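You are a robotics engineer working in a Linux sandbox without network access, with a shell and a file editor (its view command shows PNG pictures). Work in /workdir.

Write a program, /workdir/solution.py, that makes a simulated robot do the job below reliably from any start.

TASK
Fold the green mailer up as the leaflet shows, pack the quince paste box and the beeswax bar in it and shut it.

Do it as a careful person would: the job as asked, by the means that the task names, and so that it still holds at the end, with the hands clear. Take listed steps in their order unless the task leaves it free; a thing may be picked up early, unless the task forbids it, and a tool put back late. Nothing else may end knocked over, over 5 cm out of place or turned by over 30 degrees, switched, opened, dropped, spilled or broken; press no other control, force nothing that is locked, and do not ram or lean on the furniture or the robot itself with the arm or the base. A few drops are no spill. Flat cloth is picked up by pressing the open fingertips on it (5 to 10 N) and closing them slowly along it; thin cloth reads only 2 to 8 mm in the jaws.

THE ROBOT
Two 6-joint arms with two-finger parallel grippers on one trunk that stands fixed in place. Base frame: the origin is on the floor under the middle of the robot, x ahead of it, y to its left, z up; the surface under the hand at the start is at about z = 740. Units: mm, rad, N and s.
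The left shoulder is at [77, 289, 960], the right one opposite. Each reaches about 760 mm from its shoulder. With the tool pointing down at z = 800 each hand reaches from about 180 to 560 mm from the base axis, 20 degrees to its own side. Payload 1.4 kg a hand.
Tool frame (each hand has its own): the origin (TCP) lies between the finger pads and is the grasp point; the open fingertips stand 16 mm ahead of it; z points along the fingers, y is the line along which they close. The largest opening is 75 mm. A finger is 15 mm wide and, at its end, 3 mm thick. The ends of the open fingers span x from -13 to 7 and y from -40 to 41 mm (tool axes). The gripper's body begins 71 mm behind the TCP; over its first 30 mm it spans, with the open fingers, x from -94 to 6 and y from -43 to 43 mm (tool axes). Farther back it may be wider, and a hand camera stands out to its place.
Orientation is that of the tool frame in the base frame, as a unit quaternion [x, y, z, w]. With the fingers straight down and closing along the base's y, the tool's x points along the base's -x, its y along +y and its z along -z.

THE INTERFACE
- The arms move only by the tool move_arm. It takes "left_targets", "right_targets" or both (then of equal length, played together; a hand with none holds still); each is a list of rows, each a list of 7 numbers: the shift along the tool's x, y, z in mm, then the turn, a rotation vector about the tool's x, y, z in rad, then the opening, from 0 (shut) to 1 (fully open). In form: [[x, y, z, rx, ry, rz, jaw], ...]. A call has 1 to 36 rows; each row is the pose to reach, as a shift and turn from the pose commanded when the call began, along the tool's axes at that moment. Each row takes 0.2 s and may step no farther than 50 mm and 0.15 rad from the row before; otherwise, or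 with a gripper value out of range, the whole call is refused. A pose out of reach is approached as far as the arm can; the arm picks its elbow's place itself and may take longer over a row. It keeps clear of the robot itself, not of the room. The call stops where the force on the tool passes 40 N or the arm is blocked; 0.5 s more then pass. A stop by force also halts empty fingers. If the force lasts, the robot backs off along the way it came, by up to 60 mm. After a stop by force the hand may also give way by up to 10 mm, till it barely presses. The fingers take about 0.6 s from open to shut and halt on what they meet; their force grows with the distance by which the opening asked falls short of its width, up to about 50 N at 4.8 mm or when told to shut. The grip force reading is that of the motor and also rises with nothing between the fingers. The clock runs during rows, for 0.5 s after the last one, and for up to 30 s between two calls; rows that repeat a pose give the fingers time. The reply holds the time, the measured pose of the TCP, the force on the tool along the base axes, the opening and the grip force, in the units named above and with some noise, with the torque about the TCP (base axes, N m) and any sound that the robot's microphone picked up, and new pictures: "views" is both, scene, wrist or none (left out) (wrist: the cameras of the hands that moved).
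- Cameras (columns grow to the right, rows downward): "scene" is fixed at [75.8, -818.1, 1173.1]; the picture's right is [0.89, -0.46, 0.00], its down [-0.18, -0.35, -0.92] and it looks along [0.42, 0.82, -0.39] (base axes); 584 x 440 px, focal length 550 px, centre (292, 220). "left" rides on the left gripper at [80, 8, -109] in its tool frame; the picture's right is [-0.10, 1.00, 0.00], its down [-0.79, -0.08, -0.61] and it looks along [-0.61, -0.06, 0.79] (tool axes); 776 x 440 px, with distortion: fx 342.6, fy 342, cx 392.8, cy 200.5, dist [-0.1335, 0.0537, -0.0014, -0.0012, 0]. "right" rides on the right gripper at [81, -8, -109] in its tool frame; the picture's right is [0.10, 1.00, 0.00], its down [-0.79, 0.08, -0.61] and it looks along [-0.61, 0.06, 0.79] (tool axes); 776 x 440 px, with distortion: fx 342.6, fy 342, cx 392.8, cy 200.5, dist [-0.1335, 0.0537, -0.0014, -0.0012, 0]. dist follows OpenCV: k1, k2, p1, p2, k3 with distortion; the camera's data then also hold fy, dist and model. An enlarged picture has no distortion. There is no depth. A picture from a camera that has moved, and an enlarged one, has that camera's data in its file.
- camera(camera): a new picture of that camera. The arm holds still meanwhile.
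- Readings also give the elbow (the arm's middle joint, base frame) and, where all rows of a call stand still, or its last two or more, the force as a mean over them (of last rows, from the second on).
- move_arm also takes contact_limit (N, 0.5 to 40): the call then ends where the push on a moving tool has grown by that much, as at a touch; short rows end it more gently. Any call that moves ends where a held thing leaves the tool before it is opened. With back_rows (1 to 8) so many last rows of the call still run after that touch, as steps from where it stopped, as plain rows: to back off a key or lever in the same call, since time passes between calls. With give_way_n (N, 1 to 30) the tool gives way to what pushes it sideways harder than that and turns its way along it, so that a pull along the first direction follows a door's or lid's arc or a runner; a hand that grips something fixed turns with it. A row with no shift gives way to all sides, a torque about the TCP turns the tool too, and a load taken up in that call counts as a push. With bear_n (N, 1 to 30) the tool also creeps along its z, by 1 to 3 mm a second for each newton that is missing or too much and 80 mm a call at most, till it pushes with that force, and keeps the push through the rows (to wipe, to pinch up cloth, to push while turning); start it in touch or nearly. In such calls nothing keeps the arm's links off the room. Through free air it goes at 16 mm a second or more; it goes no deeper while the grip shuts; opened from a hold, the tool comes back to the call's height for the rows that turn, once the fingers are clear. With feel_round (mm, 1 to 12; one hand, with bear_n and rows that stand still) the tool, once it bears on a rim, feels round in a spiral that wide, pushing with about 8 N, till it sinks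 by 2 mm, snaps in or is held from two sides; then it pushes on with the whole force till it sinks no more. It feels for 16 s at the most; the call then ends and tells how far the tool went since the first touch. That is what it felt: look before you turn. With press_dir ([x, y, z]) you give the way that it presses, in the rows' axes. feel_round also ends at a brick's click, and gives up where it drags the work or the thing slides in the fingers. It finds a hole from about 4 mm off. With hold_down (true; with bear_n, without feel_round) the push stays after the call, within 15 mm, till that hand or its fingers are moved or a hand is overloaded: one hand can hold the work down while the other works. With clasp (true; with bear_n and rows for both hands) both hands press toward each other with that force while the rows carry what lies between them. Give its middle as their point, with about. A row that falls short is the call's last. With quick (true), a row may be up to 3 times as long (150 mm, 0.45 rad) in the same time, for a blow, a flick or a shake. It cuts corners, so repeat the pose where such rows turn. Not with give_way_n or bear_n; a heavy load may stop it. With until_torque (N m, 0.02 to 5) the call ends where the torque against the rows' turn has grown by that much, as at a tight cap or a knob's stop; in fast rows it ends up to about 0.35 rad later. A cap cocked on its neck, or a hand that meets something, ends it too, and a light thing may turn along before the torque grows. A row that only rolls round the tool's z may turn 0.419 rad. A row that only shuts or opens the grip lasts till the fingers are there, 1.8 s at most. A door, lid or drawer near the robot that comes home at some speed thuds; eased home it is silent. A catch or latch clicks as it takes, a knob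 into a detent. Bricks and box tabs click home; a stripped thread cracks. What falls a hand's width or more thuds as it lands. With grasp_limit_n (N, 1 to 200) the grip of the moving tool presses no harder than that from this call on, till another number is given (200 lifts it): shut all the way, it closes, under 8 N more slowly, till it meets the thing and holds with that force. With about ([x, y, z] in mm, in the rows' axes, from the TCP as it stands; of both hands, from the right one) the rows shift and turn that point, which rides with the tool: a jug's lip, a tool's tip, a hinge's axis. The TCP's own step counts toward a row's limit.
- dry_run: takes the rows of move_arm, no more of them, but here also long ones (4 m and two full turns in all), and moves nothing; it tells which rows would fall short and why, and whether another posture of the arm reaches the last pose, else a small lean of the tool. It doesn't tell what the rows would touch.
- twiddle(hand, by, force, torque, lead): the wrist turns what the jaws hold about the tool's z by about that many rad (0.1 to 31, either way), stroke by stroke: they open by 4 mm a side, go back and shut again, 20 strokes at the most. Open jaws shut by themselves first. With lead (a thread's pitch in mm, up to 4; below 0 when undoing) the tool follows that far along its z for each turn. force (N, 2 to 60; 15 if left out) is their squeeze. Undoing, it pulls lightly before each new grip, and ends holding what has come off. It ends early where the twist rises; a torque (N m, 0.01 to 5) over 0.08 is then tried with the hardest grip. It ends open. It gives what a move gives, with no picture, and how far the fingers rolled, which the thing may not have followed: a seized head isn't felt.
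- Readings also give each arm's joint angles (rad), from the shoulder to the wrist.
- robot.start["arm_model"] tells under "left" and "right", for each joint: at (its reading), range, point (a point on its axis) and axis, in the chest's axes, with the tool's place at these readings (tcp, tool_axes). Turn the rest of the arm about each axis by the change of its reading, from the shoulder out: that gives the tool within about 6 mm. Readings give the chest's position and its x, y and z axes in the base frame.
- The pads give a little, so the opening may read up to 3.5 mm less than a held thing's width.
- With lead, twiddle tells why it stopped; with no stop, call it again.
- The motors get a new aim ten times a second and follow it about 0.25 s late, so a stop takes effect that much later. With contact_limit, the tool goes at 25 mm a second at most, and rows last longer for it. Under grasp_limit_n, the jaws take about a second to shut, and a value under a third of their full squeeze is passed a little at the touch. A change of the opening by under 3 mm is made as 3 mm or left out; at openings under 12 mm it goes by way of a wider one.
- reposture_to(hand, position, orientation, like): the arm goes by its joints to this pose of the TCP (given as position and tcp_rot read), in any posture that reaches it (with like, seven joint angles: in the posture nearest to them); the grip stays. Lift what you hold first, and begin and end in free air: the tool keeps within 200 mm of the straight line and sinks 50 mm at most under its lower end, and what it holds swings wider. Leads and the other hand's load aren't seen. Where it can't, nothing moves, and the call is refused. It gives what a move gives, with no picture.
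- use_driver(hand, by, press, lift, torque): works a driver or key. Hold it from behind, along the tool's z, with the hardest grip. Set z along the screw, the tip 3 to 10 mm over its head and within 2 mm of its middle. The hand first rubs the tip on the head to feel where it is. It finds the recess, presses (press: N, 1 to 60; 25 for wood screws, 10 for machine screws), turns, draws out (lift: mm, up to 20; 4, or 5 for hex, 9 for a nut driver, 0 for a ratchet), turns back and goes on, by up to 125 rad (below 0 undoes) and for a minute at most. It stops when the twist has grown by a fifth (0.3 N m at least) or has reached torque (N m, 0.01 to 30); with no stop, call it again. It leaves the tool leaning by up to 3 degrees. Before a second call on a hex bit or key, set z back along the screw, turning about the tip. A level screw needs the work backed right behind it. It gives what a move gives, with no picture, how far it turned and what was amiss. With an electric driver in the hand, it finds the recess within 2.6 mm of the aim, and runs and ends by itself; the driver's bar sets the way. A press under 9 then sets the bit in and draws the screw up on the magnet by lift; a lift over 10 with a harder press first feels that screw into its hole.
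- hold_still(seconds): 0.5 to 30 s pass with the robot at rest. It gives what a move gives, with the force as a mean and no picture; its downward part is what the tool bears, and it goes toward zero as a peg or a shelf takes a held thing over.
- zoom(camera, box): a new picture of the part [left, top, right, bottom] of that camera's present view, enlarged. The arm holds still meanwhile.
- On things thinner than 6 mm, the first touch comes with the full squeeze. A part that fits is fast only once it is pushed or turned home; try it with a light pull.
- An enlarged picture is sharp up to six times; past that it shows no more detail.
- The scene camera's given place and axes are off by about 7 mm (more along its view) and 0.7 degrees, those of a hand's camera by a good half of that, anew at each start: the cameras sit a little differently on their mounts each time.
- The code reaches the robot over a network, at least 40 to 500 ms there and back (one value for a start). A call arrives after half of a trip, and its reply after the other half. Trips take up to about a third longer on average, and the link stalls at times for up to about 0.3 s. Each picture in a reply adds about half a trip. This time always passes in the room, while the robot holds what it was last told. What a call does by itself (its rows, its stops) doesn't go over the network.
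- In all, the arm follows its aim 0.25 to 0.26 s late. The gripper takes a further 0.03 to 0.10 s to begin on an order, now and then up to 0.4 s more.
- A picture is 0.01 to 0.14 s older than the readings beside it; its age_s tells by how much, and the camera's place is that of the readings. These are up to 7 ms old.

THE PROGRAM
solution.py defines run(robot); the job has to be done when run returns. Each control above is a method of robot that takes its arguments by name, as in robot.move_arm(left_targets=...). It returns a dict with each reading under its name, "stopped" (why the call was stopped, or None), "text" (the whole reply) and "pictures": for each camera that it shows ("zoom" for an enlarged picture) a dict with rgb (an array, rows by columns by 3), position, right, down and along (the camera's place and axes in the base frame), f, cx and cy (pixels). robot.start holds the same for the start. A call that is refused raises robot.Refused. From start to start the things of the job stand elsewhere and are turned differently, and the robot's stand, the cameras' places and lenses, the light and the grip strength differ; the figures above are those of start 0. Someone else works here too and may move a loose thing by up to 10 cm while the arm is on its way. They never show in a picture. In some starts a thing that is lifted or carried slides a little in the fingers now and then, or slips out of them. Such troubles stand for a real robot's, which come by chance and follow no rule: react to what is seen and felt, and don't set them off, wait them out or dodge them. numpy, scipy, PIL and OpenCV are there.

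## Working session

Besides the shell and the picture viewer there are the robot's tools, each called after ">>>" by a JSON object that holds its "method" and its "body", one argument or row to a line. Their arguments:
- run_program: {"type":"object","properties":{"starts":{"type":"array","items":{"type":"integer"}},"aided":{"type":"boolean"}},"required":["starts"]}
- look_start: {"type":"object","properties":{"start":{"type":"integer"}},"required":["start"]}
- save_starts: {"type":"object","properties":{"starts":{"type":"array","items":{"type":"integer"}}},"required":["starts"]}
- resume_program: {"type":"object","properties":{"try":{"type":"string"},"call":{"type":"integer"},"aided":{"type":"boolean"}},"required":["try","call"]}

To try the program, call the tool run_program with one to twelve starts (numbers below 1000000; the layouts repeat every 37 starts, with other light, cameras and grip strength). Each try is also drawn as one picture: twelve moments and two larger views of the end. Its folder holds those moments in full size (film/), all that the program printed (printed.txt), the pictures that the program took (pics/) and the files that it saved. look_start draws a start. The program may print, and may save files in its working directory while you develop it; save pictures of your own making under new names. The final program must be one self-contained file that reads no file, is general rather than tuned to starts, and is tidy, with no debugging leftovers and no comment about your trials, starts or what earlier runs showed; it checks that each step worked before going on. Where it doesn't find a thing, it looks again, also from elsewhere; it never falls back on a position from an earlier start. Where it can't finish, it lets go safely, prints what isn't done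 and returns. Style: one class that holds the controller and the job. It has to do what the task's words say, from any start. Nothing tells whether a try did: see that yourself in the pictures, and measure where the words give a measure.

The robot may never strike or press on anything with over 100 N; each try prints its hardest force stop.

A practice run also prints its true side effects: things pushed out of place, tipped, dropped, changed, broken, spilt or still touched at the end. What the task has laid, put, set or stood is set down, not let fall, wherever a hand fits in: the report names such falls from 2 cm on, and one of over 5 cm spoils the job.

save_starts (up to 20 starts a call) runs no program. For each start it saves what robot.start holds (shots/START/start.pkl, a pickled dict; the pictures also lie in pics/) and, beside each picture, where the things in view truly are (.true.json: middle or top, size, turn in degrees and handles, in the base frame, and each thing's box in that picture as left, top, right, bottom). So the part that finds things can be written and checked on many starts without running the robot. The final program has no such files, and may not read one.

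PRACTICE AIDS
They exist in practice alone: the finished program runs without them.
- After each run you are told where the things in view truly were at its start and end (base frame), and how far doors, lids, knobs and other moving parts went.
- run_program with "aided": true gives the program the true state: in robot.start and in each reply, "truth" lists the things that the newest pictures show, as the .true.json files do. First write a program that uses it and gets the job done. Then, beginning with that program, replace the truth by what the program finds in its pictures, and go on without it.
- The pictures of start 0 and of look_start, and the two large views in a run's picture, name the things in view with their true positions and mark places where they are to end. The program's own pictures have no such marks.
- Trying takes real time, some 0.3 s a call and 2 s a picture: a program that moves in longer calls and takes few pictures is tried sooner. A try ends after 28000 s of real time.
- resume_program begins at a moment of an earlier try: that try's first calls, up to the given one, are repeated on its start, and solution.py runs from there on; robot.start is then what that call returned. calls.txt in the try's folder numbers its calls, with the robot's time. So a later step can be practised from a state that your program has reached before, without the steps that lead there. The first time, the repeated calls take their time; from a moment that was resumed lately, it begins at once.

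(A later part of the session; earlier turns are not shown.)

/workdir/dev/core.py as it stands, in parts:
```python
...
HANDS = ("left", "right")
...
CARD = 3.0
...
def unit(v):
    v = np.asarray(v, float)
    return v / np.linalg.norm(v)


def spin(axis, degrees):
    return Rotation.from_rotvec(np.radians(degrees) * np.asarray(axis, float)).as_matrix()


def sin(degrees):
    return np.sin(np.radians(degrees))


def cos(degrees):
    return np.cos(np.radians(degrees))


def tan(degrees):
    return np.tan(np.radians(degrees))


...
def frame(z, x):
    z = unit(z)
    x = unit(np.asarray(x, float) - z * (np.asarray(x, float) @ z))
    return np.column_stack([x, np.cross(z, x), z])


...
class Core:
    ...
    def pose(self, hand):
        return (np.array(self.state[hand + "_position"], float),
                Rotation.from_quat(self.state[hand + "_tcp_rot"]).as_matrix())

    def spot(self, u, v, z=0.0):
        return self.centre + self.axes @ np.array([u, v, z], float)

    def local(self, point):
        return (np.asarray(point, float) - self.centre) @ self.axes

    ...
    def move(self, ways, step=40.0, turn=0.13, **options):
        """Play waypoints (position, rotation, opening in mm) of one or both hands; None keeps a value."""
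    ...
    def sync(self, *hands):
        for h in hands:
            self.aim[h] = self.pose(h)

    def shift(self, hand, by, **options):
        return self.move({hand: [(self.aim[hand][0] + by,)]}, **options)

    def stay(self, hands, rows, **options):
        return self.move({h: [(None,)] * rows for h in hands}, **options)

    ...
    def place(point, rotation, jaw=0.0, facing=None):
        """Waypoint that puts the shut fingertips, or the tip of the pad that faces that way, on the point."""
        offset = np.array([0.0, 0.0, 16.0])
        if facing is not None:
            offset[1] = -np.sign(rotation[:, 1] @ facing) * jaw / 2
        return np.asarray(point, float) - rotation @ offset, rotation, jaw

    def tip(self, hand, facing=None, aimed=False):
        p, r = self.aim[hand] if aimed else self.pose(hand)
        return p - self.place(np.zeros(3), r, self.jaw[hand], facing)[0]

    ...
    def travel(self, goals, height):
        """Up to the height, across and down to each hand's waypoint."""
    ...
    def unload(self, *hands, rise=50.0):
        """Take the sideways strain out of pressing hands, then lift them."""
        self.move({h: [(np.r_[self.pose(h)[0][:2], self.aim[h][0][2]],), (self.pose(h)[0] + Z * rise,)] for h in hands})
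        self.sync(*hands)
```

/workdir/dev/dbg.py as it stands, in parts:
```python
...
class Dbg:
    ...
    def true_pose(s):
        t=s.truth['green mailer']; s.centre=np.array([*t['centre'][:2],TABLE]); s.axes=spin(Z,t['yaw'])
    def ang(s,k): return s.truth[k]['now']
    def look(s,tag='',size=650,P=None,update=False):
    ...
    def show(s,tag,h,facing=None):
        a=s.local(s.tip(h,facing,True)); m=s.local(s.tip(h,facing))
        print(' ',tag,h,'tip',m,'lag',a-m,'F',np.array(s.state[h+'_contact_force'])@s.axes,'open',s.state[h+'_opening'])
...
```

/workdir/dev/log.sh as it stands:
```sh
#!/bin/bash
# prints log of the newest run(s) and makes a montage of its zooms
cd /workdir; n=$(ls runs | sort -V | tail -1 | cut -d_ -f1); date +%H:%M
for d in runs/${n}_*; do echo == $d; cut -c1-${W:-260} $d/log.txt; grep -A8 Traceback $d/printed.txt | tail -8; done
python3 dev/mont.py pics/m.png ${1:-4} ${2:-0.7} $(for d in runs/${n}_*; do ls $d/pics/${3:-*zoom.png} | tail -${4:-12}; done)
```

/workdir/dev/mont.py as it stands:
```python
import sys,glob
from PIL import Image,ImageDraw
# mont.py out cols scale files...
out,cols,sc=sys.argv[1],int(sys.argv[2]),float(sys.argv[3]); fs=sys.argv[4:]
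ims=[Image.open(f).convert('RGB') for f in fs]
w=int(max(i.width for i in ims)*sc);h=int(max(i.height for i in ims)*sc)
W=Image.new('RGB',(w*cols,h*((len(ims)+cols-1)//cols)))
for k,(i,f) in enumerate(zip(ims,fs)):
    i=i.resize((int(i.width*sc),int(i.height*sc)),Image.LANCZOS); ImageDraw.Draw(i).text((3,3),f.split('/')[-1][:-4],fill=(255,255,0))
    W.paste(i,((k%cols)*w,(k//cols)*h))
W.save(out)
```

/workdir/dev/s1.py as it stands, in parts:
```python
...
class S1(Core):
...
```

```bash
/workdir/dev/log.sh 5 0.5 '*zoom.png' 15
```

```text
16:43
== runs/027_start0
  hold left tip [-25.8  38.3   0.2] lag [0.8 1.7 7.8] F [-3.3  8.1 29.3] open 0.0
== lean 25 50
  landed right tip [ -31.7 -136.     1.8] lag [ 1.7 -1.   3.2] F [-0.5 -0.7  4.8] open 59.9
  nipped right tip [ -33.6 -112.5    1.8] lag [ 3.6 38.5  3.2] F [ -1.6 -16.4   9.4] open 61.0
  up right tip [ -32.7 -111.8    9. ] lag [ 2.7 37.8 10. ] F [  1.8 -12.7  -2.5] open 61.2
  up right tip [ -32.9 -112.    13.2] lag [ 2.9 38.   9.8] F [  3.7 -10.1  -3.2] open 61.0
#  box [427.0, -6.0, 741.0] -5.0 {'fw': 8.6}
  up right tip [ -32.9 -111.5   16.3] lag [ 2.9 37.5 10.7] F [  1.  -11.5  -3.2] open 61.0
  up right tip [ -32.5 -110.6   21. ] lag [ 2.5 36.6 10. ] F [ 2.1 -9.5 -5.6] open 61.0
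  up right tip [-32.7 -78.3  36. ] lag [2.7 4.3 1. ] F [ 0.8 -0.2 -1.1] open 59.9
#  box [427.0, -6.0, 741.0] -5.0 {'fw': 0.7}
# rest t None box [427.0, -6.0, 741.0] -5.0 0 {'fw': 1}
== lean 28 65
  landed right tip [ -29.  -135.1    1.8] lag [-1.  -1.9  3.2] F [-1.3 -2.4  7.2] open 59.9
  nipped right tip [ -31.8 -109.7    2.1] lag [ 1.8 50.7  2.9] F [ -1.1 -20.    4.9] open 61.6
  up right tip [ -31.  -109.5   10.1] lag [ 1.  50.5  8.9] F [  2.1 -15.9  -2.2] open 61.6
  up right tip [ -31.  -109.3   14.1] lag [ 1.  50.3  8.9] F [  1.9 -16.2  -3. ] open 61.6
#  box [428.0, -6.0, 741.0] -5.0 {'fw': 9.6}
  up right tip [ -31.  -108.4   19.1] lag [ 1.  49.4  7.9] F [  2.6 -14.7  -2.8] open 61.6
  up right tip [ -30.9 -107.5   23. ] lag [ 0.9 48.5  8. ] F [  2.6 -13.4  -3.8] open 61.4
  up right tip [ -30.9 -105.5   29.5] lag [ 0.9 46.5  7.5] F [  0.6 -13.4  -1.1] open 61.4
#  box [428.0, -6.0, 741.0] -5.0 {'fw': 23.7}
# rest t None box [428.0, -6.0, 741.0] -5.0 0 {'fw': 5}
  hold right tip [  0.6 -33.2   6.5] lag [-0.6 -1.8  1.5] F [-2.6 -8.3 19.7] open 0.0
# held t None box [429.0, -3.0, 741.0] -5.0 0 {'fw': 5}
== lean 20 32
  landed left tip [ -0.5 308.3   0.4] lag [0.5 1.7 4.6] F [-1.7  0.3  6.7] open 59.8
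  nipped left tip [ -0.4 292.4   0. ] lag [  0.4 -27.4   5. ] F [-0.1 10.1  4.8] open 60.8
  up left tip [ -0.5 292.2   8.5] lag [  0.5 -27.2  10.5] F [ 0.7 10.  -2.3] open 60.8
  up left tip [  0.1 291.9  18.9] lag [ -0.1 -26.9  10.1] F [-0.4  9.  -1.9] open 60.8
# up t None box [429.0, -2.0, 741.0] -5.0 0 {'l': 3, 'fw': 5, 'bw': 2}
  up left tip [ -0.3 290.3  35.1] lag [  0.3 -25.3   8.9] F [-0.6  8.4 -2. ] open 60.7
  up left tip [ -0.1 286.9  54.7] lag [  0.1 -21.9   9.3] F [-0.6  6.7 -0.7] open 60.7
# up t None box [429.0, -2.0, 741.0] -5.0 0 {'tf': 3, 'l': 8, 'fw': 5, 'bw': 6}
  up left tip [ -0.1 280.1  80. ] lag [  0.1 -15.1   9. ] F [ 1.6  5.1 -0.8] open 60.5
  up left tip [  2.  264.6 112.1] lag [-2.   0.4  6.9] F [-1.5  0.7 -1.6] open 59.9
# up t None box [429.0, -2.0, 741.0] -5.0 0 {'fw': 5}
# rest t None box [429.0, -2.0, 741.0] -5.0 0 {'fw': 5}
== lean 25 45
  landed left tip [ -0.3 309.8   1.1] lag [0.3 0.2 3.9] F [2.5 1.2 6.6] open 59.8
  nipped left tip [  0.2 290.6   0.1] lag [ -0.2 -38.6   4.9] F [ 3.8 15.3  8.4] open 61.0
  up left tip [ -0.1 290.8   8.1] lag [  0.1 -38.8  10.9] F [-0.2 12.3 -1.6] open 61.2
  up left tip [ -0.2 290.5  19.4] lag [  0.2 -38.5   9.6] F [ 0.1 12.  -0.6] open 61.0
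# up t None box [430.0, -1.0, 741.0] -5.0 0 {'l': 4, 'fw': 5, 'bw': 2}
  up left tip [ -0.3 289.3  33.3] lag [  0.3 -37.3  10.7] F [-2.1 10.6 -1.3] open 60.8
  up left tip [  0.2 285.2  53.7] lag [ -0.2 -33.2  10.3] F [-0.3  8.9 -0.6] open 60.8
# up t None box [430.0, -1.0, 741.0] -5.0 0 {'tf': 4, 'l': 10, 'fw': 5, 'bw': 5}
  up left tip [  0.1 277.9  81.4] lag [ -0.1 -25.9   7.6] F [0.2 6.6 0.3] open 60.7
  up left tip [ -0.  266.2 110.7] lag [  0.  -14.2   8.3] F [ 0.3  4.1 -1. ] open 60.3
# up t None box [430.0, -1.0, 741.0] -5.0 0 {'tf': 6, 'l': 15, 'fw': 5, 'bw': 15}
# rest t None box [430.0, -1.0, 741.0] -5.0 0 {'fw': 5}
```

```bash
cd /workdir/dev
cat > s2.py <<'EOF'
from s1 import *
class S2(S1):
    @staticmethod
    def leaning(toward, lean, tilt=10.0):
        """Tool whose pads face along `toward`, the tips leading that way by `lean` and away from the robot by `tilt`."""
        ahead = np.cross(toward, Z)
        ahead = ahead * np.sign(ahead[0])
        return spin(np.cross(toward, Z), lean) @ frame(-Z + ahead * tan(tilt), -ahead)

    def land(self, hand, point, tool, jaw=0.0, facing=None, force=4.0, height=800.0, **options):
        self.travel({hand: self.place(point + Z * 30, tool, jaw, facing)}, height)
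        self.move({hand: [self.place(point + Z * 5, tool, jaw, facing)]})
        self.stay([hand], 5, bear_n=force, press=-Z, **options)

    def hold(self, hand, point, tool, force, height=830.0):
        self.land(hand, point, tool, height=height)
        self.stay([hand], 6, bear_n=force, press=unit(tool[:, 2] - Z), hold_down=True)
        self.show('hold', hand)

    def pry(self, hand, edge, toward, preload, path, height=800.0):
        """Push a fingertip against the edge of a flat flap and lift the flap by friction along (ahead, up) points."""
        tool = self.leaning(toward, 10 + preload / 3.6, 0)
        self.land(hand, edge - toward * 13, tool, 60, toward, height=height)
        self.shift(hand, toward * (13 + preload), step=8, bear_n=3, press=-Z)
        self.show('nipped', hand, toward)
        start = self.aim[hand][0]
        self.move({hand: [(start + toward * ahead + Z * (up + 5),) for ahead, up in path]}, step=5)
        self.show('up', hand, toward); self.look('pried')
        here = self.pose(hand)[0]
        self.move({hand: [(here - toward * (25 + path[-1][0]),)]}, step=20)
        self.sync(hand)

    def roles(self):
        self.U, self.V = self.axes[:, 0], self.axes[:, 1]
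        return HANDS if self.V[1] > 0 else HANDS[::-1]

    def fold_front(self):
        back, front = self.roles()
        V = self.V
        u = -28 * np.sign(self.U[0])
        self.hold(back, self.spot(u, 40, CARD), self.leaning(-V, 18, 12), 30)
        self.pry(front, self.spot(u, -124), V, 68, [(65 * (1 - cos(a)), 65 * sin(a)) for a in (0, 15, 25, 35, 44)])
        self.look('front rest', update=True)
        self.roles(); V = self.V
        self.move({front: [self.place(self.spot(u, -150, 45), self.leaning(V, 45, 5))]})
        self.sync(front)
        way = [self.place(self.spot(u, v, 6), self.leaning(V, 45, 5)) for v in (-140, -105)]
        for a in range(30, 171, 10):
            v = -59 - 42 * cos(a) - 4.5 * sin(a) + 26 * sin(a) * min(1, (a - 10) / 40) - 14 * max(0, -cos(a))
            way.append(self.place(self.spot(u, v, 1.5 + 42 * sin(a) + 0.5 * cos(a)), self.leaning(V, np.interp(a, (60, 170), (45, 32)), 5)))
        for part in (way[:5], way[5:9], way[9:13], way[13:]):
            self.move({front: part}, step=8)
            self.show('push', front); self.look('front')
        self.stay([front], 8, bear_n=26, press=unit(self.aim[front][1][:, 2] - Z), hold_down=True)
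        self.show('flat', front)
        self.unload(back)
        self.look('front flat', update=True)

    def fold_back(self):
        back, front = self.roles()
        V = self.V
        u = self.local(self.tip(front))[0]
        self.pry(back, self.spot(u, 297), -V, 45, [(0, 0), (0, 55), (2, 85), (12, 115), (22, 135)], height=830)
        self.look('back rest', 800, update=True)
        self.roles(); V = self.V
        tool = self.leaning(-V, 45, 5)
        self.move({back: [self.place(self.spot(u, 335, 60), tool)]})
        self.sync(back)
        way = [self.place(self.spot(u, v, 5), tool) for v in (320, 277)]
        for r, a in ((212, 8), (206, 20), (200, 35), (195, 50), (180, 62), (145, 72), (110, 82), (75, 92), (52, 102), (52, 112), (52, 122), (52, 132), (52, 142), (52, 152)):
            force = 450 / r * np.interp(a, (110, 140), (1, 1.8))
            v = 59 + r * cos(a) + 4.5 * sin(a) - force * (2.8 * sin(a) - 1.2 * max(0, -cos(a)))
            way.append(self.place(self.spot(u, v, 1.5 + r * sin(a) + (force / 2 - 3) * cos(a)), self.leaning(-V, np.interp(a, (100, 150), (45, 30)), 5)))
        for part in (way[:4], way[4:7], way[7:11], way[11:14], way[14:]):
            self.move({back: part}, step=12)
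            self.show('push', back); self.look('back', 700)
        self.robot.hold_still(seconds=8)
        self.move({back: way[-2:9:-1] + [self.place(self.spot(u, 110, 55), tool)]}, step=12)
        self.look('back rest', 700)
        self.sync(front)
        self.shift(front, -self.aim[front][1][:, 2] * 110, step=12)
        self.look('both', 700)
EOF
cat > /workdir/solution.py <<'EOF'
import sys
sys.path.insert(0,'/workdir/dev')
from dbg import *
from s2 import *
class J(Dbg,S2): pass
def run(robot):
    j=J(robot); j.true_pose()
    j.fold_front()
    if j.ang('front wall')>120: j.fold_back()
EOF
```

```text
(no output)
```

>>> {"method": "resume_program", "body": {
  "try": "024_start0",
  "call": 26,
  "aided": true
}}

```text
start 0: the program ran to its end; ended at 71 s after 24 calls; force stops 1, the hardest at 40 N; side effects: farm box front is still touched; picture: runs/028_start0/film.png
truly, at the start (base frame, mm): green mailer middle [433.0, -103.0, 741.0], turned -14.0 degrees; quince paste box middle [486.0, 309.0, 749.0], turned 53.0 degrees; green mailer inside top [434.0, -99.0, 743.0], turned -14.0 degrees; beeswax bar middle [346.0, -350.0, 749.0], turned -18.0 degrees; green mailer left lid wing middle [371.0, 101.0, 741.0], turned to 0.0 degrees (shut 90.0, open 0.0); green mailer left back ear middle [338.0, 14.0, 741.0], turned to 0.0 degrees (shut 90.0, open 0.0); green mailer left front ear middle [293.0, -161.0, 741.0], turned to -0.0 degrees (shut 90.0, open 0.0); green mailer left outer wall middle [306.0, -71.0, 741.0], turned to -0.0 degrees (shut 90.0, open 0.0); green mailer lid middle [478.0, 73.0, 741.0], turned to -0.0 degrees (shut 90.0, open 0.0); green mailer left wall top middle [272.0, -62.0, 741.0], turned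 to 0.0 degrees (shut 90.0, open 0.0); green mailer left inner wall middle [237.0, -53.0, 741.0], turned to 0.0 degrees (shut 90.0, open 0.0); green mailer back wall middle [456.0, -14.0, 741.0], turned to -0.0 degrees (shut 90.0, open 0.0); green mailer front wall middle [411.0, -192.0, 741.0], turned to 0.0 degrees (shut 90.0, open 0.0); green mailer tuck flap middle [499.0, 156.0, 741.0], turned to -0.0 degrees (shut 90.0, open 0.0); green mailer right lid wing middle [586.0, 45.0, 741.0], turned to 0.0 degrees (shut 90.0, open 0.0); green mailer right front ear middle [528.0, -221.0, 741.0], turned to -0.0 degrees (shut 90.0, open 0.0)
truly, at the end (base frame, mm): green mailer middle [443.0, 75.0, 742.0], turned -8.0 degrees; quince paste box middle [488.0, 462.0, 749.0], turned 0.0 degrees; green mailer inside top [444.0, 79.0, 743.0], turned -8.0 degrees; beeswax bar middle [491.0, -454.0, 749.0], turned 1.0 degrees; green mailer front wall middle [430.0, -15.0, 745.0], turned to 6.7 degrees (shut 90.0, open 0.0); green mailer left front ear middle [310.0, 3.0, 745.0], turned to 0.1 degrees (shut 90.0, open 0.0); green mailer left outer wall middle [313.0, 94.0, 742.0], turned to 0.1 degrees (shut 90.0, open 0.0); green mailer back wall middle [456.0, 166.0, 742.0], turned to -0.0 degrees (shut 90.0, open 0.0); green mailer left wall top middle [278.0, 99.0, 742.0], turned to -0.0 degrees (shut 90.0, open 0.0); green mailer right front ear middle [550.0, -31.0, 745.0], turned to 0.2 degrees (shut 90.0, open 0.0); green mailer left back ear middle [336.0, 182.0, 742.0], turned to 0.5 degrees (shut 90.0, open 0.0); green mailer right outer wall middle [573.0, 57.0, 742.0], turned to 0.0 degrees (shut 90.0, open 0.0); green mailer left inner wall middle [243.0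, 104.0, 742.0], turned to -0.1 degrees (shut 90.0, open 0.0); green mailer right back ear middle [576.0, 147.0, 742.0], turned to 0.4 degrees (shut 90.0, open 0.0); green mailer right wall top middle [608.0, 51.0, 742.0], turned to -0.0 degrees (shut 90.0, open 0.0); green mailer lid middle [469.0, 255.0, 742.0], turned to -0.0 degrees (shut 90.0, open 0.0)
truly, parts that move: green mailer left lid wing turns from 90 (shut) to 0 (open) degrees: 0 at the start, 0 to 0.4 on the way, 0.4 at the end; green mailer left back ear turns from 90 (shut) to 0 (open) degrees: 0 at the start, 0 to 0.5 on the way, 0.5 at the end; green mailer left front ear turns from 90 (shut) to 0 (open) degrees: -0 at the start, -0 to 0.2 on the way, 0.1 at the end; green mailer left outer wall turns from 90 (shut) to 0 (open) degrees: -0 at the start, -0 to 0.5 on the way, 0.1 at the end; green mailer lid turns from 90 (shut) to 0 (open) degrees: -0 at the start, -0.1 to 0.1 on the way, -0 at the end; green mailer left wall top turns from 90 (shut) to 0 (open) degrees: 0 at the start, -0.2 to 0 on the way, -0 at the end; green mailer left inner wall turns from 90 (shut) to 0 (open) degrees: 0 at the start, -0.2 to 0 on the way, -0.1 at the end; green mailer back wall turns from 90 (shut) to 0 (open) degrees: -0 at the start, -0.1 to 0.1 on the way, -0 at the end
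```

```bash
/workdir/dev/log.sh 4 0.7 '*zoom.png' 16
```

```text
16:51
== runs/028_start0
  hold left tip [-29.3  36.6   0.3] lag [1.3 3.4 7.7] F [-2.8  9.3 29.8] open 0.0
  nipped right tip [ -30.7 -110.4    2. ] lag [ 2.7 54.4  3. ] F [ -1.1 -21.3   8.6] open 61.6
  up right tip [-27.7 -40.2  60.7] lag [-0.3  2.4 -5.5] F [ 0.4 -0.3 -1.4] open 59.9
# pried t None box [427.0, -6.0, 741.0] -5.0 0 {'fw': 7}
# front rest t None box [427.0, -6.0, 741.0] -5.0 0 {'fw': 7}
  push right tip [ -27.7 -112.3    5.3] lag [-0.3 42.8 28.7] F [ -0.5 -29.9   7.7] open 0.0
# front t None box [428.0, -5.0, 741.0] -5.0 0 {'fw': 6}
  !! 62.4 ['stopped in row 7 (left hand): the force on the tool passed its limit at 40 N (the readings are from after the stop); the commanded pose is now the measured one']
  push right tip [ -29.6 -113.5    3.9] lag [0. 0. 0.] F [ 2.3  0.9 -0.3] open 0.0
# front t None box [430.0, 6.0, 741.0] -6.0 0 {'fw': 9}
  push right tip [-31.5 -51.4  18.9] lag [ 3.5 26.9 14.5] F [ -2.6 -14.6   4.5] open 0.0
# front t None box [437.0, 52.0, 741.0] -9.0 0 {'fw': 19}
  push right tip [-31.7 -48.1   4.2] lag [ 3.7 20.4  4.1] F [ -2.4 -15.8  11.7] open 0.0
# front t None box [437.0, 57.0, 741.0] -8.0 0 {'fw': 7}
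  flat right tip [-32.5 -48.    3. ] lag [ 4.5 20.3  5.3] F [  1.1 -19.   23. ] open 0.0
# front flat t None box [443.0, 75.0, 742.0] -8.0 0 {'fw': 7}
```

```bash
cd /workdir && ls dev && cat dev/core.py
```

```text
__pycache__
core.py
dbg.py
hand.py
kin.py
last.sh
lib.py
log.sh
mont.py
probe_fit.py
probe_fit2.py
probe_fit3.py
probe_fit4.py
probe_pts.pkl
rect.py
s1.py
s2.py
top.py
import numpy as np
import cv2
from scipy.spatial.transform import Rotation

HANDS = ("left", "right")
SIDE = {"left": 1, "right": -1}
X, Y, Z = np.eye(3)
TABLE = 740.0
CARD = 3.0
OPEN = 75.0


def unit(v):
    v = np.asarray(v, float)
    return v / np.linalg.norm(v)


def spin(axis, degrees):
    return Rotation.from_rotvec(np.radians(degrees) * np.asarray(axis, float)).as_matrix()


def sin(degrees):
    return np.sin(np.radians(degrees))


def cos(degrees):
    return np.cos(np.radians(degrees))


def tan(degrees):
    return np.tan(np.radians(degrees))


def wrap(degrees):
    return (degrees + 180) % 360 - 180


def frame(z, x):
    z = unit(z)
    x = unit(np.asarray(x, float) - z * (np.asarray(x, float) @ z))
    return np.column_stack([x, np.cross(z, x), z])


HALF = [(0, -124), (95, -124), (125, -119.5), (149.5, -106), (149.5, -60), (164, -60), (164, -56), (232, -53.5), (232, 53.5), (164, 56),
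        (164, 60), (149.5, 60), (149.5, 106), (125, 119.5), (87, 125), (109, 134), (128.5, 150.5), (142, 174.5), (142, 212.5),
        (87, 231.5), (87, 238.5), (82.5, 238.5), (82.5, 279), (77, 291.5), (64.5, 297), (0, 297)]
OUTLINE = np.array(HALF + [(-u, v) for u, v in HALF[-2:0:-1]], float)


class Core:
    def __init__(self, robot):
        self.robot = robot
        self.state = robot.start
        self.aim = {h: self.pose(h) for h in HANDS}
        self.jaw = {h: min(OPEN, self.state[h + "_opening"]) for h in HANDS}
        self.centre = None
        self.axes = None

    def pose(self, hand):
        return (np.array(self.state[hand + "_position"], float),
                Rotation.from_quat(self.state[hand + "_tcp_rot"]).as_matrix())

    def spot(self, u, v, z=0.0):
        return self.centre + self.axes @ np.array([u, v, z], float)

    def local(self, point):
        return (np.asarray(point, float) - self.centre) @ self.axes

    @property
    def yaw(self):
        return np.degrees(np.arctan2(self.axes[1, 0], self.axes[0, 0]))

    def move(self, ways, step=40.0, turn=0.13, **options):
        """Play waypoints (position, rotation, opening in mm) of one or both hands; None keeps a value."""
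        rows = {h: [] for h in ways}
        now = {h: (*self.aim[h], self.jaw[h]) for h in ways}
        for i in range(max(map(len, ways.values()))):
            goal = {}
            for h, way in ways.items():
                point = (*way[min(i, len(way) - 1)], None, None)
                goal[h] = tuple(now[h][k] if point[k] is None else point[k] for k in range(3))
            twist = {h: Rotation.from_matrix(now[h][1].T @ goal[h][1]).as_rotvec() for h in ways}
            count = int(np.ceil(max(max(np.linalg.norm(goal[h][0] - now[h][0]) / step,
                                        np.linalg.norm(twist[h]) / turn, 1e-3) for h in ways)))
            for h in ways:
                for t in np.arange(1, count + 1) / count:
                    rows[h].append((now[h][0] + (goal[h][0] - now[h][0]) * t,
                                    now[h][1] @ Rotation.from_rotvec(twist[h] * t).as_matrix(), goal[h][2]))
            now = goal
        press = options.pop("press", None)
        for first in range(0, len(rows[h]), 36):
            for h in ways:
                p0, r0 = self.aim[h]
                part = rows[h][first:first + 36]
                options[h + "_targets"] = [[*map(float, (p - p0) @ r0), *map(float, Rotation.from_matrix(r0.T @ r).as_rotvec()),
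                                            float(np.clip(jaw / OPEN, 0, 1))] for p, r, jaw in part]
                self.aim[h], self.jaw[h] = part[-1][:2], part[-1][2]
                if press is not None:
                    options["press_dir"] = [float(a) for a in press @ r0]
            self.state = self.robot.move_arm(views="none", **options)
            self.note()
            if self.state["stopped"] or "out of reach" in self.state["text"]:
                for h in ways:
                    self.aim[h] = self.pose(h)
                return False
        return True

    def note(self):
        pass

    def sync(self, *hands):
        for h in hands:
            self.aim[h] = self.pose(h)

    def shift(self, hand, by, **options):
        return self.move({hand: [(self.aim[hand][0] + by,)]}, **options)

    def stay(self, hands, rows, **options):
        return self.move({h: [(None,)] * rows for h in hands}, **options)

    @staticmethod
    def place(point, rotation, jaw=0.0, facing=None):
        """Waypoint that puts the shut fingertips, or the tip of the pad that faces that way, on the point."""
        offset = np.array([0.0, 0.0, 16.0])
        if facing is not None:
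            offset[1] = -np.sign(rotation[:, 1] @ facing) * jaw / 2
        return np.asarray(point, float) - rotation @ offset, rotation, jaw

    def tip(self, hand, facing=None, aimed=False):
        p, r = self.aim[hand] if aimed else self.pose(hand)
        return p - self.place(np.zeros(3), r, self.jaw[hand], facing)[0]

    @staticmethod
    def slack(hand, position, rotation):
        """How far (rad) the arm stays from its limits at this pose; below 0 where it cannot get there."""
        z = rotation[:, 2]
        wrist = position - 166.7 * z - 43.8 * rotation[:, 0] - (60, 300 * SIDE[hand], 960)
        out = unit(wrist * (1, 1, 0))
        pitch = np.arctan2(z @ out, z[2]) % (2 * np.pi)
        link = out * np.sin(pitch) + Z * np.cos(pitch)
        axis = out * np.cos(pitch) - Z * np.sin(pitch)
        yaw = np.arctan2(np.cross(link, z) @ axis, link @ z)
        roll = np.arctan2(np.cross(axis, rotation[:, 0]) @ z, axis @ rotation[:, 0])
        r, h = (wrist - 74 * link) @ out - 20, (wrist - 74 * link)[2]
        bend = (r * r + h * h - 264 ** 2 - 252.2 ** 2) / (2 * 264 * 252.2)
        if bend > 1:
            return 1 - bend
        bend = np.arccos(max(bend, -1))
        shoulder = np.arctan2(r, h) - np.arctan2(252.2 * np.sin(bend), 264 + 252.2 * np.cos(bend))
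        camera, body = position + rotation @ (87, 0, -119), position + rotation @ (-40, 0, -82)
        trunk = min(max(camera[0] - 195, camera[2] - 885), max(body[0] - 235, body[2] - 900)) / 100
        return min(bend - 0.2, 1.536 - abs(pitch - shoulder - bend - 0.24), 1.536 - abs(yaw), 2.059 - abs(roll), trunk)

    def travel(self, goals, height):
        """Up to the height, across and down to each hand's waypoint."""
        ways = {}
        for h, (p, r, jaw) in goals.items():
            here = self.aim[h][0]
            ways[h] = [(np.r_[here[:2], max(here[2], height)],), (np.r_[p[:2], max(p[2], height)], r, jaw), (p,)]
        done = self.move(ways, step=48, turn=0.145)
        self.sync(*goals)
        return done

    def rest(self, *hands, height=880.0):
        self.travel({h: (np.array([340, 330 * SIDE[h], 900.0]), frame(-Z + X * tan(10), -X), OPEN) for h in hands}, height)

    def unload(self, *hands, rise=50.0):
        """Take the sideways strain out of pressing hands, then lift them."""
        self.move({h: [(np.r_[self.pose(h)[0][:2], self.aim[h][0][2]],), (self.pose(h)[0] + Z * rise,)] for h in hands})
        self.sync(*hands)
```

```bash
cd /workdir && cat dev/s1.py dev/s2.py dev/dbg.py solution.py dev/log.sh
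```

```text
from core import *
GOODS = {"quince paste box": (85.0, 48.0, 19.0), "beeswax bar": (78.0, 42.0, 18.0)}
class S1(Core):
    def grasp_for(self, hand, point, yaw, tilts=(0, 10, 20, 30, 40, -10)):
        best = (-9, None)
        for along in (spin(Z, yaw)[:, 0], -spin(Z, yaw)[:, 0]):
            for tilt in tilts:
                for lean in (0, 7, -7):
                    r = spin(along, lean) @ frame(-Z + along * tan(tilt), -along)
                    p = self.place(np.r_[point[:2], TABLE + 4 + 7 * sin(abs(tilt)) + 24 * sin(abs(lean))], r)[0]
                    score = min(self.slack(hand, p, r), self.slack(hand, p + Z * 45, r), 0.3) - abs(lean) / 50 - abs(tilt - 15) / 500
                    if score > best[0]:
                        best = (score, p, r, along)
        return best

    def park(self, name, spot):
        point, yaw = self.find_good(name)
        hand = "left" if point[1] > 0 else "right"
        score, p, r, along = self.grasp_for(hand, point, yaw)
        print('park', name, hand, score, p, r[:, 2], along)
        self.travel({hand: (p + Z * 45, r, OPEN)}, 850)
        self.move({hand: [(p,)]}, step=20)
        self.move({hand: [(None, None, 0)]}, grasp_limit_n=20)
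        print('  grip', self.state[hand + '_opening'], self.tip(hand))
        turn = -np.degrees(np.arctan2(along[1], along[0]))
        q = np.r_[spot, 0] + spin(Z, turn) @ (p - np.r_[point[:2], 0])
        self.move({hand: [(p + Z * 18,), (q + Z * 18, spin(Z, turn) @ r), (q + Z * 6,)]}, step=30)
        self.stay([hand], 4, bear_n=3, press=-Z)
        self.move({hand: [(None, None, OPEN)]}, grasp_limit_n=200)
        self.sync(hand)
        self.shift(hand, Z * 50)

    def drag(self, centre, yaw):
        c0, yaw0 = self.spot(0, 55), self.yaw
        turn = wrap(yaw - yaw0)
        goal = centre + spin(Z, yaw) @ (0, 55, 0)
        reach = lambda c, a: ((OUTLINE - (0, 55)) @ spin(Z, a)[0, :2]).max() + c[0]
        limit = max(reach(c0, yaw0), reach(goal, yaw)) + 5
        part = min(1.25, 55 / max(abs(turn), 1))
        n = int(max(abs(turn) * part / 5, np.linalg.norm(goal - c0) * part / 15, 2))
        way = []
        for t in np.linspace(0, part, n + 1):
            c, a = c0 + (goal - c0) * t, yaw0 + turn * t
            way.append((c - X * max(0, reach(c, a) - limit - 60 * max(0, t - 1)), spin(Z, a)))
        grid = np.array([(u, v, CARD) for u in range(-210, 211, 15) for v in range(-100, 281, 15)
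                         if not (70 < abs(u) < 112 and abs(v) < 60) and not (abs(u) > 80 and 45 < abs(v) < 77)], float)
        track = np.array([c + (grid - (0, 55, 0)) @ r.T for c, r in way])
        slid = grid + 0.3 * (track[-1] - track[0]) @ spin(Z, yaw0 + turn * part / 2)
        inside = lambda points: np.array([cv2.pointPolygonTest(OUTLINE.astype("f"), (p[0], p[1]), True) for p in points])
        keep = (inside(grid) > 20) & (inside(slid) > 12)
        track = track[:, keep]
        near = np.clip(c0[0] - 50, 325, 365)
        cost = {}
        for h in HANDS:
            span = np.hypot(track[..., 0] - 60, track[..., 1] - 300 * SIDE[h]).max(0)
            cost[h] = np.maximum(0, span - 500) + 2 * np.maximum(0, near - track[..., 0].min(0))
        gap = (track[:, :, None, 1] - track[:, None, :, 1]).min(0)
        total = cost["left"][:, None] + cost["right"][None] + np.maximum(0, 170 - gap) - 0.1 * np.minimum(gap, 260)
        pick = dict(zip(HANDS, np.unravel_index(total.argmin(), total.shape)))
        print('pick', {h: grid[keep][pick[h]] for h in HANDS}, total.min(), gap[pick['left'], pick['right']])
        tool = frame(-Z + X * tan(10), -X)
        path = {h: track[:, pick[h]] + Z * 4 for h in HANDS}
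        self.travel({h: self.place(path[h][0] + Z * 30, tool) for h in HANDS}, 810)
        self.move({h: [self.place(path[h][0], tool)] for h in HANDS})
        down = dict(bear_n=8, press=-Z)
        self.stay(HANDS, 5, **down)
        lag = {h: unit(path[h][-1] - path[h][-2]) * (32, 20, 0) for h in HANDS}
        self.move({h: [self.place(p, tool) for p in [*path[h][1:], path[h][-1] + lag[h]]] for h in HANDS}, **down)
        for h in HANDS: self.show('dragged', h)
        self.unload(*HANDS)

    def lay_out(self):
        self.locate()
        yaw = 0 if abs(self.yaw) < 90 else 180
        centre = np.array([np.clip(self.spot(0, 60)[0], 365, 420), 0, TABLE])
        for name, side in zip(GOODS, (1, -1)):
            self.park(name, (centre[0] + 70, 460 * side))
        for attempt in range(6):
            self.locate()
            if abs(wrap(self.yaw - yaw)) < 7 and np.linalg.norm(self.centre - centre) < 18:
                break
            self.drag(centre, yaw)
from s1 import *
class S2(S1):
    @staticmethod
    def leaning(toward, lean, tilt=10.0):
        """Tool whose pads face along `toward`, the tips leading that way by `lean` and away from the robot by `tilt`."""
        ahead = np.cross(toward, Z)
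        ahead = ahead * np.sign(ahead[0])
        return spin(np.cross(toward, Z), lean) @ frame(-Z + ahead * tan(tilt), -ahead)

    def land(self, hand, point, tool, jaw=0.0, facing=None, force=4.0, height=800.0, **options):
        self.travel({hand: self.place(point + Z * 30, tool, jaw, facing)}, height)
        self.move({hand: [self.place(point + Z * 5, tool, jaw, facing)]})
        self.stay([hand], 5, bear_n=force, press=-Z, **options)

    def hold(self, hand, point, tool, force, height=830.0):
        self.land(hand, point, tool, height=height)
        self.stay([hand], 6, bear_n=force, press=unit(tool[:, 2] - Z), hold_down=True)
        self.show('hold', hand)

    def pry(self, hand, edge, toward, preload, path, height=800.0):
        """Push a fingertip against the edge of a flat flap and lift the flap by friction along (ahead, up) points."""
        tool = self.leaning(toward, 10 + preload / 3.6, 0)
        self.land(hand, edge - toward * 13, tool, 60, toward, height=height)
        self.shift(hand, toward * (13 + preload), step=8, bear_n=3, press=-Z)
        self.show('nipped', hand, toward)
        start = self.aim[hand][0]
        self.move({hand: [(start + toward * ahead + Z * (up + 5),) for ahead, up in path]}, step=5)
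        self.show('up', hand, toward); self.look('pried')
        here = self.pose(hand)[0]
        self.move({hand: [(here - toward * (25 + path[-1][0]),)]}, step=20)
        self.sync(hand)

    def roles(self):
        self.U, self.V = self.axes[:, 0], self.axes[:, 1]
        return HANDS if self.V[1] > 0 else HANDS[::-1]

    def fold_front(self):
        back, front = self.roles()
        V = self.V
        u = -28 * np.sign(self.U[0])
        self.hold(back, self.spot(u, 40, CARD), self.leaning(-V, 18, 12), 30)
        self.pry(front, self.spot(u, -124), V, 68, [(65 * (1 - cos(a)), 65 * sin(a)) for a in (0, 15, 25, 35, 44)])
        self.look('front rest', update=True)
        self.roles(); V = self.V
        self.move({front: [self.place(self.spot(u, -150, 45), self.leaning(V, 45, 5))]})
        self.sync(front)
        way = [self.place(self.spot(u, v, 6), self.leaning(V, 45, 5)) for v in (-140, -105)]
        for a in range(30, 171, 10):
            v = -59 - 42 * cos(a) - 4.5 * sin(a) + 26 * sin(a) * min(1, (a - 10) / 40) - 14 * max(0, -cos(a))
            way.append(self.place(self.spot(u, v, 1.5 + 42 * sin(a) + 0.5 * cos(a)), self.leaning(V, np.interp(a, (60, 170), (45, 32)), 5)))
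        for part in (way[:5], way[5:9], way[9:13], way[13:]):
            self.move({front: part}, step=8)
            self.show('push', front); self.look('front')
        self.stay([front], 8, bear_n=26, press=unit(self.aim[front][1][:, 2] - Z), hold_down=True)
        self.show('flat', front)
        self.unload(back)
        self.look('front flat', update=True)

    def fold_back(self):
        back, front = self.roles()
        V = self.V
        u = self.local(self.tip(front))[0]
        self.pry(back, self.spot(u, 297), -V, 45, [(0, 0), (0, 55), (2, 85), (12, 115), (22, 135)], height=830)
        self.look('back rest', 800, update=True)
        self.roles(); V = self.V
        tool = self.leaning(-V, 45, 5)
        self.move({back: [self.place(self.spot(u, 335, 60), tool)]})
        self.sync(back)
        way = [self.place(self.spot(u, v, 5), tool) for v in (320, 277)]
        for r, a in ((212, 8), (206, 20), (200, 35), (195, 50), (180, 62), (145, 72), (110, 82), (75, 92), (52, 102), (52, 112), (52, 122), (52, 132), (52, 142), (52, 152)):
            force = 450 / r * np.interp(a, (110, 140), (1, 1.8))
            v = 59 + r * cos(a) + 4.5 * sin(a) - force * (2.8 * sin(a) - 1.2 * max(0, -cos(a)))
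            way.append(self.place(self.spot(u, v, 1.5 + r * sin(a) + (force / 2 - 3) * cos(a)), self.leaning(-V, np.interp(a, (100, 150), (45, 30)), 5)))
        for part in (way[:4], way[4:7], way[7:11], way[11:14], way[14:]):
            self.move({back: part}, step=12)
            self.show('push', back); self.look('back', 700)
        self.robot.hold_still(seconds=8)
        self.move({back: way[-2:9:-1] + [self.place(self.spot(u, 110, 55), tool)]}, step=12)
        self.look('back rest', 700)
        self.sync(front)
        self.shift(front, -self.aim[front][1][:, 2] * 110, step=12)
        self.look('both', 700)
import sys,os,time,numpy as np
from core import *
np.set_printoptions(precision=1,suppress=True,linewidth=170)
def variant(): return int(os.getcwd().split('start')[-1])//37
class Dbg:
    truth=None; scene=None
    def __init__(s,robot):
        st=robot.start
        class R:
            def __getattr__(_,k): return getattr(robot,k)
        r=R()
        if 'left_position' not in st: r.start={**robot.hold_still(seconds=0.5),**st}
        super().__init__(r); s.setup()
    def setup(s):
        sys.stdout=open('log.txt','w',buffering=1)
        s.truth={}; s.take(s.robot.start)
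    def take(s,r):
        for t in r.get('truth',[]) or []: s.truth[t['name'].replace('green mailer ','')]=t
    def note(s):
        ex=[l for l in s.state['text'].split('\n') if l and not l.startswith(('left_','right_','time','chest','left joints allow','right joints allow','stops so far')) and 'changed by as much' not in l]
        if ex: print('  !!',s.state['time'],ex)
    def true_pose(s):
        t=s.truth['green mailer']; s.centre=np.array([*t['centre'][:2],TABLE]); s.axes=spin(Z,t['yaw'])
    def ang(s,k): return s.truth[k]['now']
    def look(s,tag='',size=650,P=None,update=False):
        if s.scene is None:
            r=s.robot.start if 'scene' in s.robot.start.get('pictures',{}) else s.robot.camera(camera='scene'); s.take(r); s.scene=r['pictures']['scene']
        if s.centre is None: s.true_pose()
        c=s.scene; P=s.spot(0,30,60) if P is None else P
        d=np.array(P)-c['position']; z=d@c['along']; u=c['cx']+c['f']*(d@c['right'])/z; v=c['cy']+c['f']*(d@c['down'])/z
        w=min(c['f']*size/z/2,291); h=w*440/584
        u=np.clip(u,w,584-w); v=np.clip(v,h,440-h)
        r=s.robot.zoom(camera='scene',box=[int(u-w),int(v-h),int(u+w),int(v+h)]); s.take(r)
        t=s.truth['green mailer']
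        print('#',tag,'t',r.get('time'),'box',t['centre'],t['yaw'],t['tilt'],{''.join(w[0] for w in k.split()):round(v['now']) for k,v in s.truth.items() if 'now' in v and abs(v['now'])>0.6})
        if update: s.true_pose()
    def show(s,tag,h,facing=None):
        a=s.local(s.tip(h,facing,True)); m=s.local(s.tip(h,facing))
        print(' ',tag,h,'tip',m,'lag',a-m,'F',np.array(s.state[h+'_contact_force'])@s.axes,'open',s.state[h+'_opening'])
    def locate(s,*a,**k): s.look('locate',update=True,size=1100)
    def find_good(s,name,*a,**k):
        t=s.truth[name]; return np.array(t['centre'],float),t['yaw']
    def close_up(s,h,facing=None,px=130,tag=''):
        sg=SIDE[h]; o=np.array([80,8*sg,-109.]); r=np.array([-.1*sg,1,0]); d=np.array([-.79,-.08*sg,-.61]); a=np.array([-.61,-.06*sg,.79])
        p,R=s.pose(h); q=(s.tip(h,facing)-p)@R+[5,0,0]-o
        u=392.8+342*(q@r)/(q@a); v=200.5+342*(q@d)/(q@a)
        r=s.robot.zoom(camera=h,box=[int(u-px/2),int(v-px*.33),int(u+px/2),int(v+px*.33)]); s.take(r)
        t=s.truth['green mailer']
        print('#',tag,'box',t['centre'],t['yaw'],{''.join(w[0] for w in k.split()):v['now'] for k,v in s.truth.items() if 'now' in v and abs(v['now'])>0.6})
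import sys
sys.path.insert(0,'/workdir/dev')
from dbg import *
from s2 import *
class J(Dbg,S2): pass
def run(robot):
    j=J(robot); j.true_pose()
    j.fold_front()
    if j.ang('front wall')>120: j.fold_back()
#!/bin/bash
# prints log of the newest run(s) and makes a montage of its zooms
cd /workdir; n=$(ls runs | sort -V | tail -1 | cut -d_ -f1); date +%H:%M
for d in runs/${n}_*; do echo == $d; cut -c1-${W:-260} $d/log.txt; grep -A8 Traceback $d/printed.txt | tail -8; done
python3 dev/mont.py pics/m.png ${1:-4} ${2:-0.7} $(for d in runs/${n}_*; do ls $d/pics/${3:-*zoom.png} | tail -${4:-12}; done)
```

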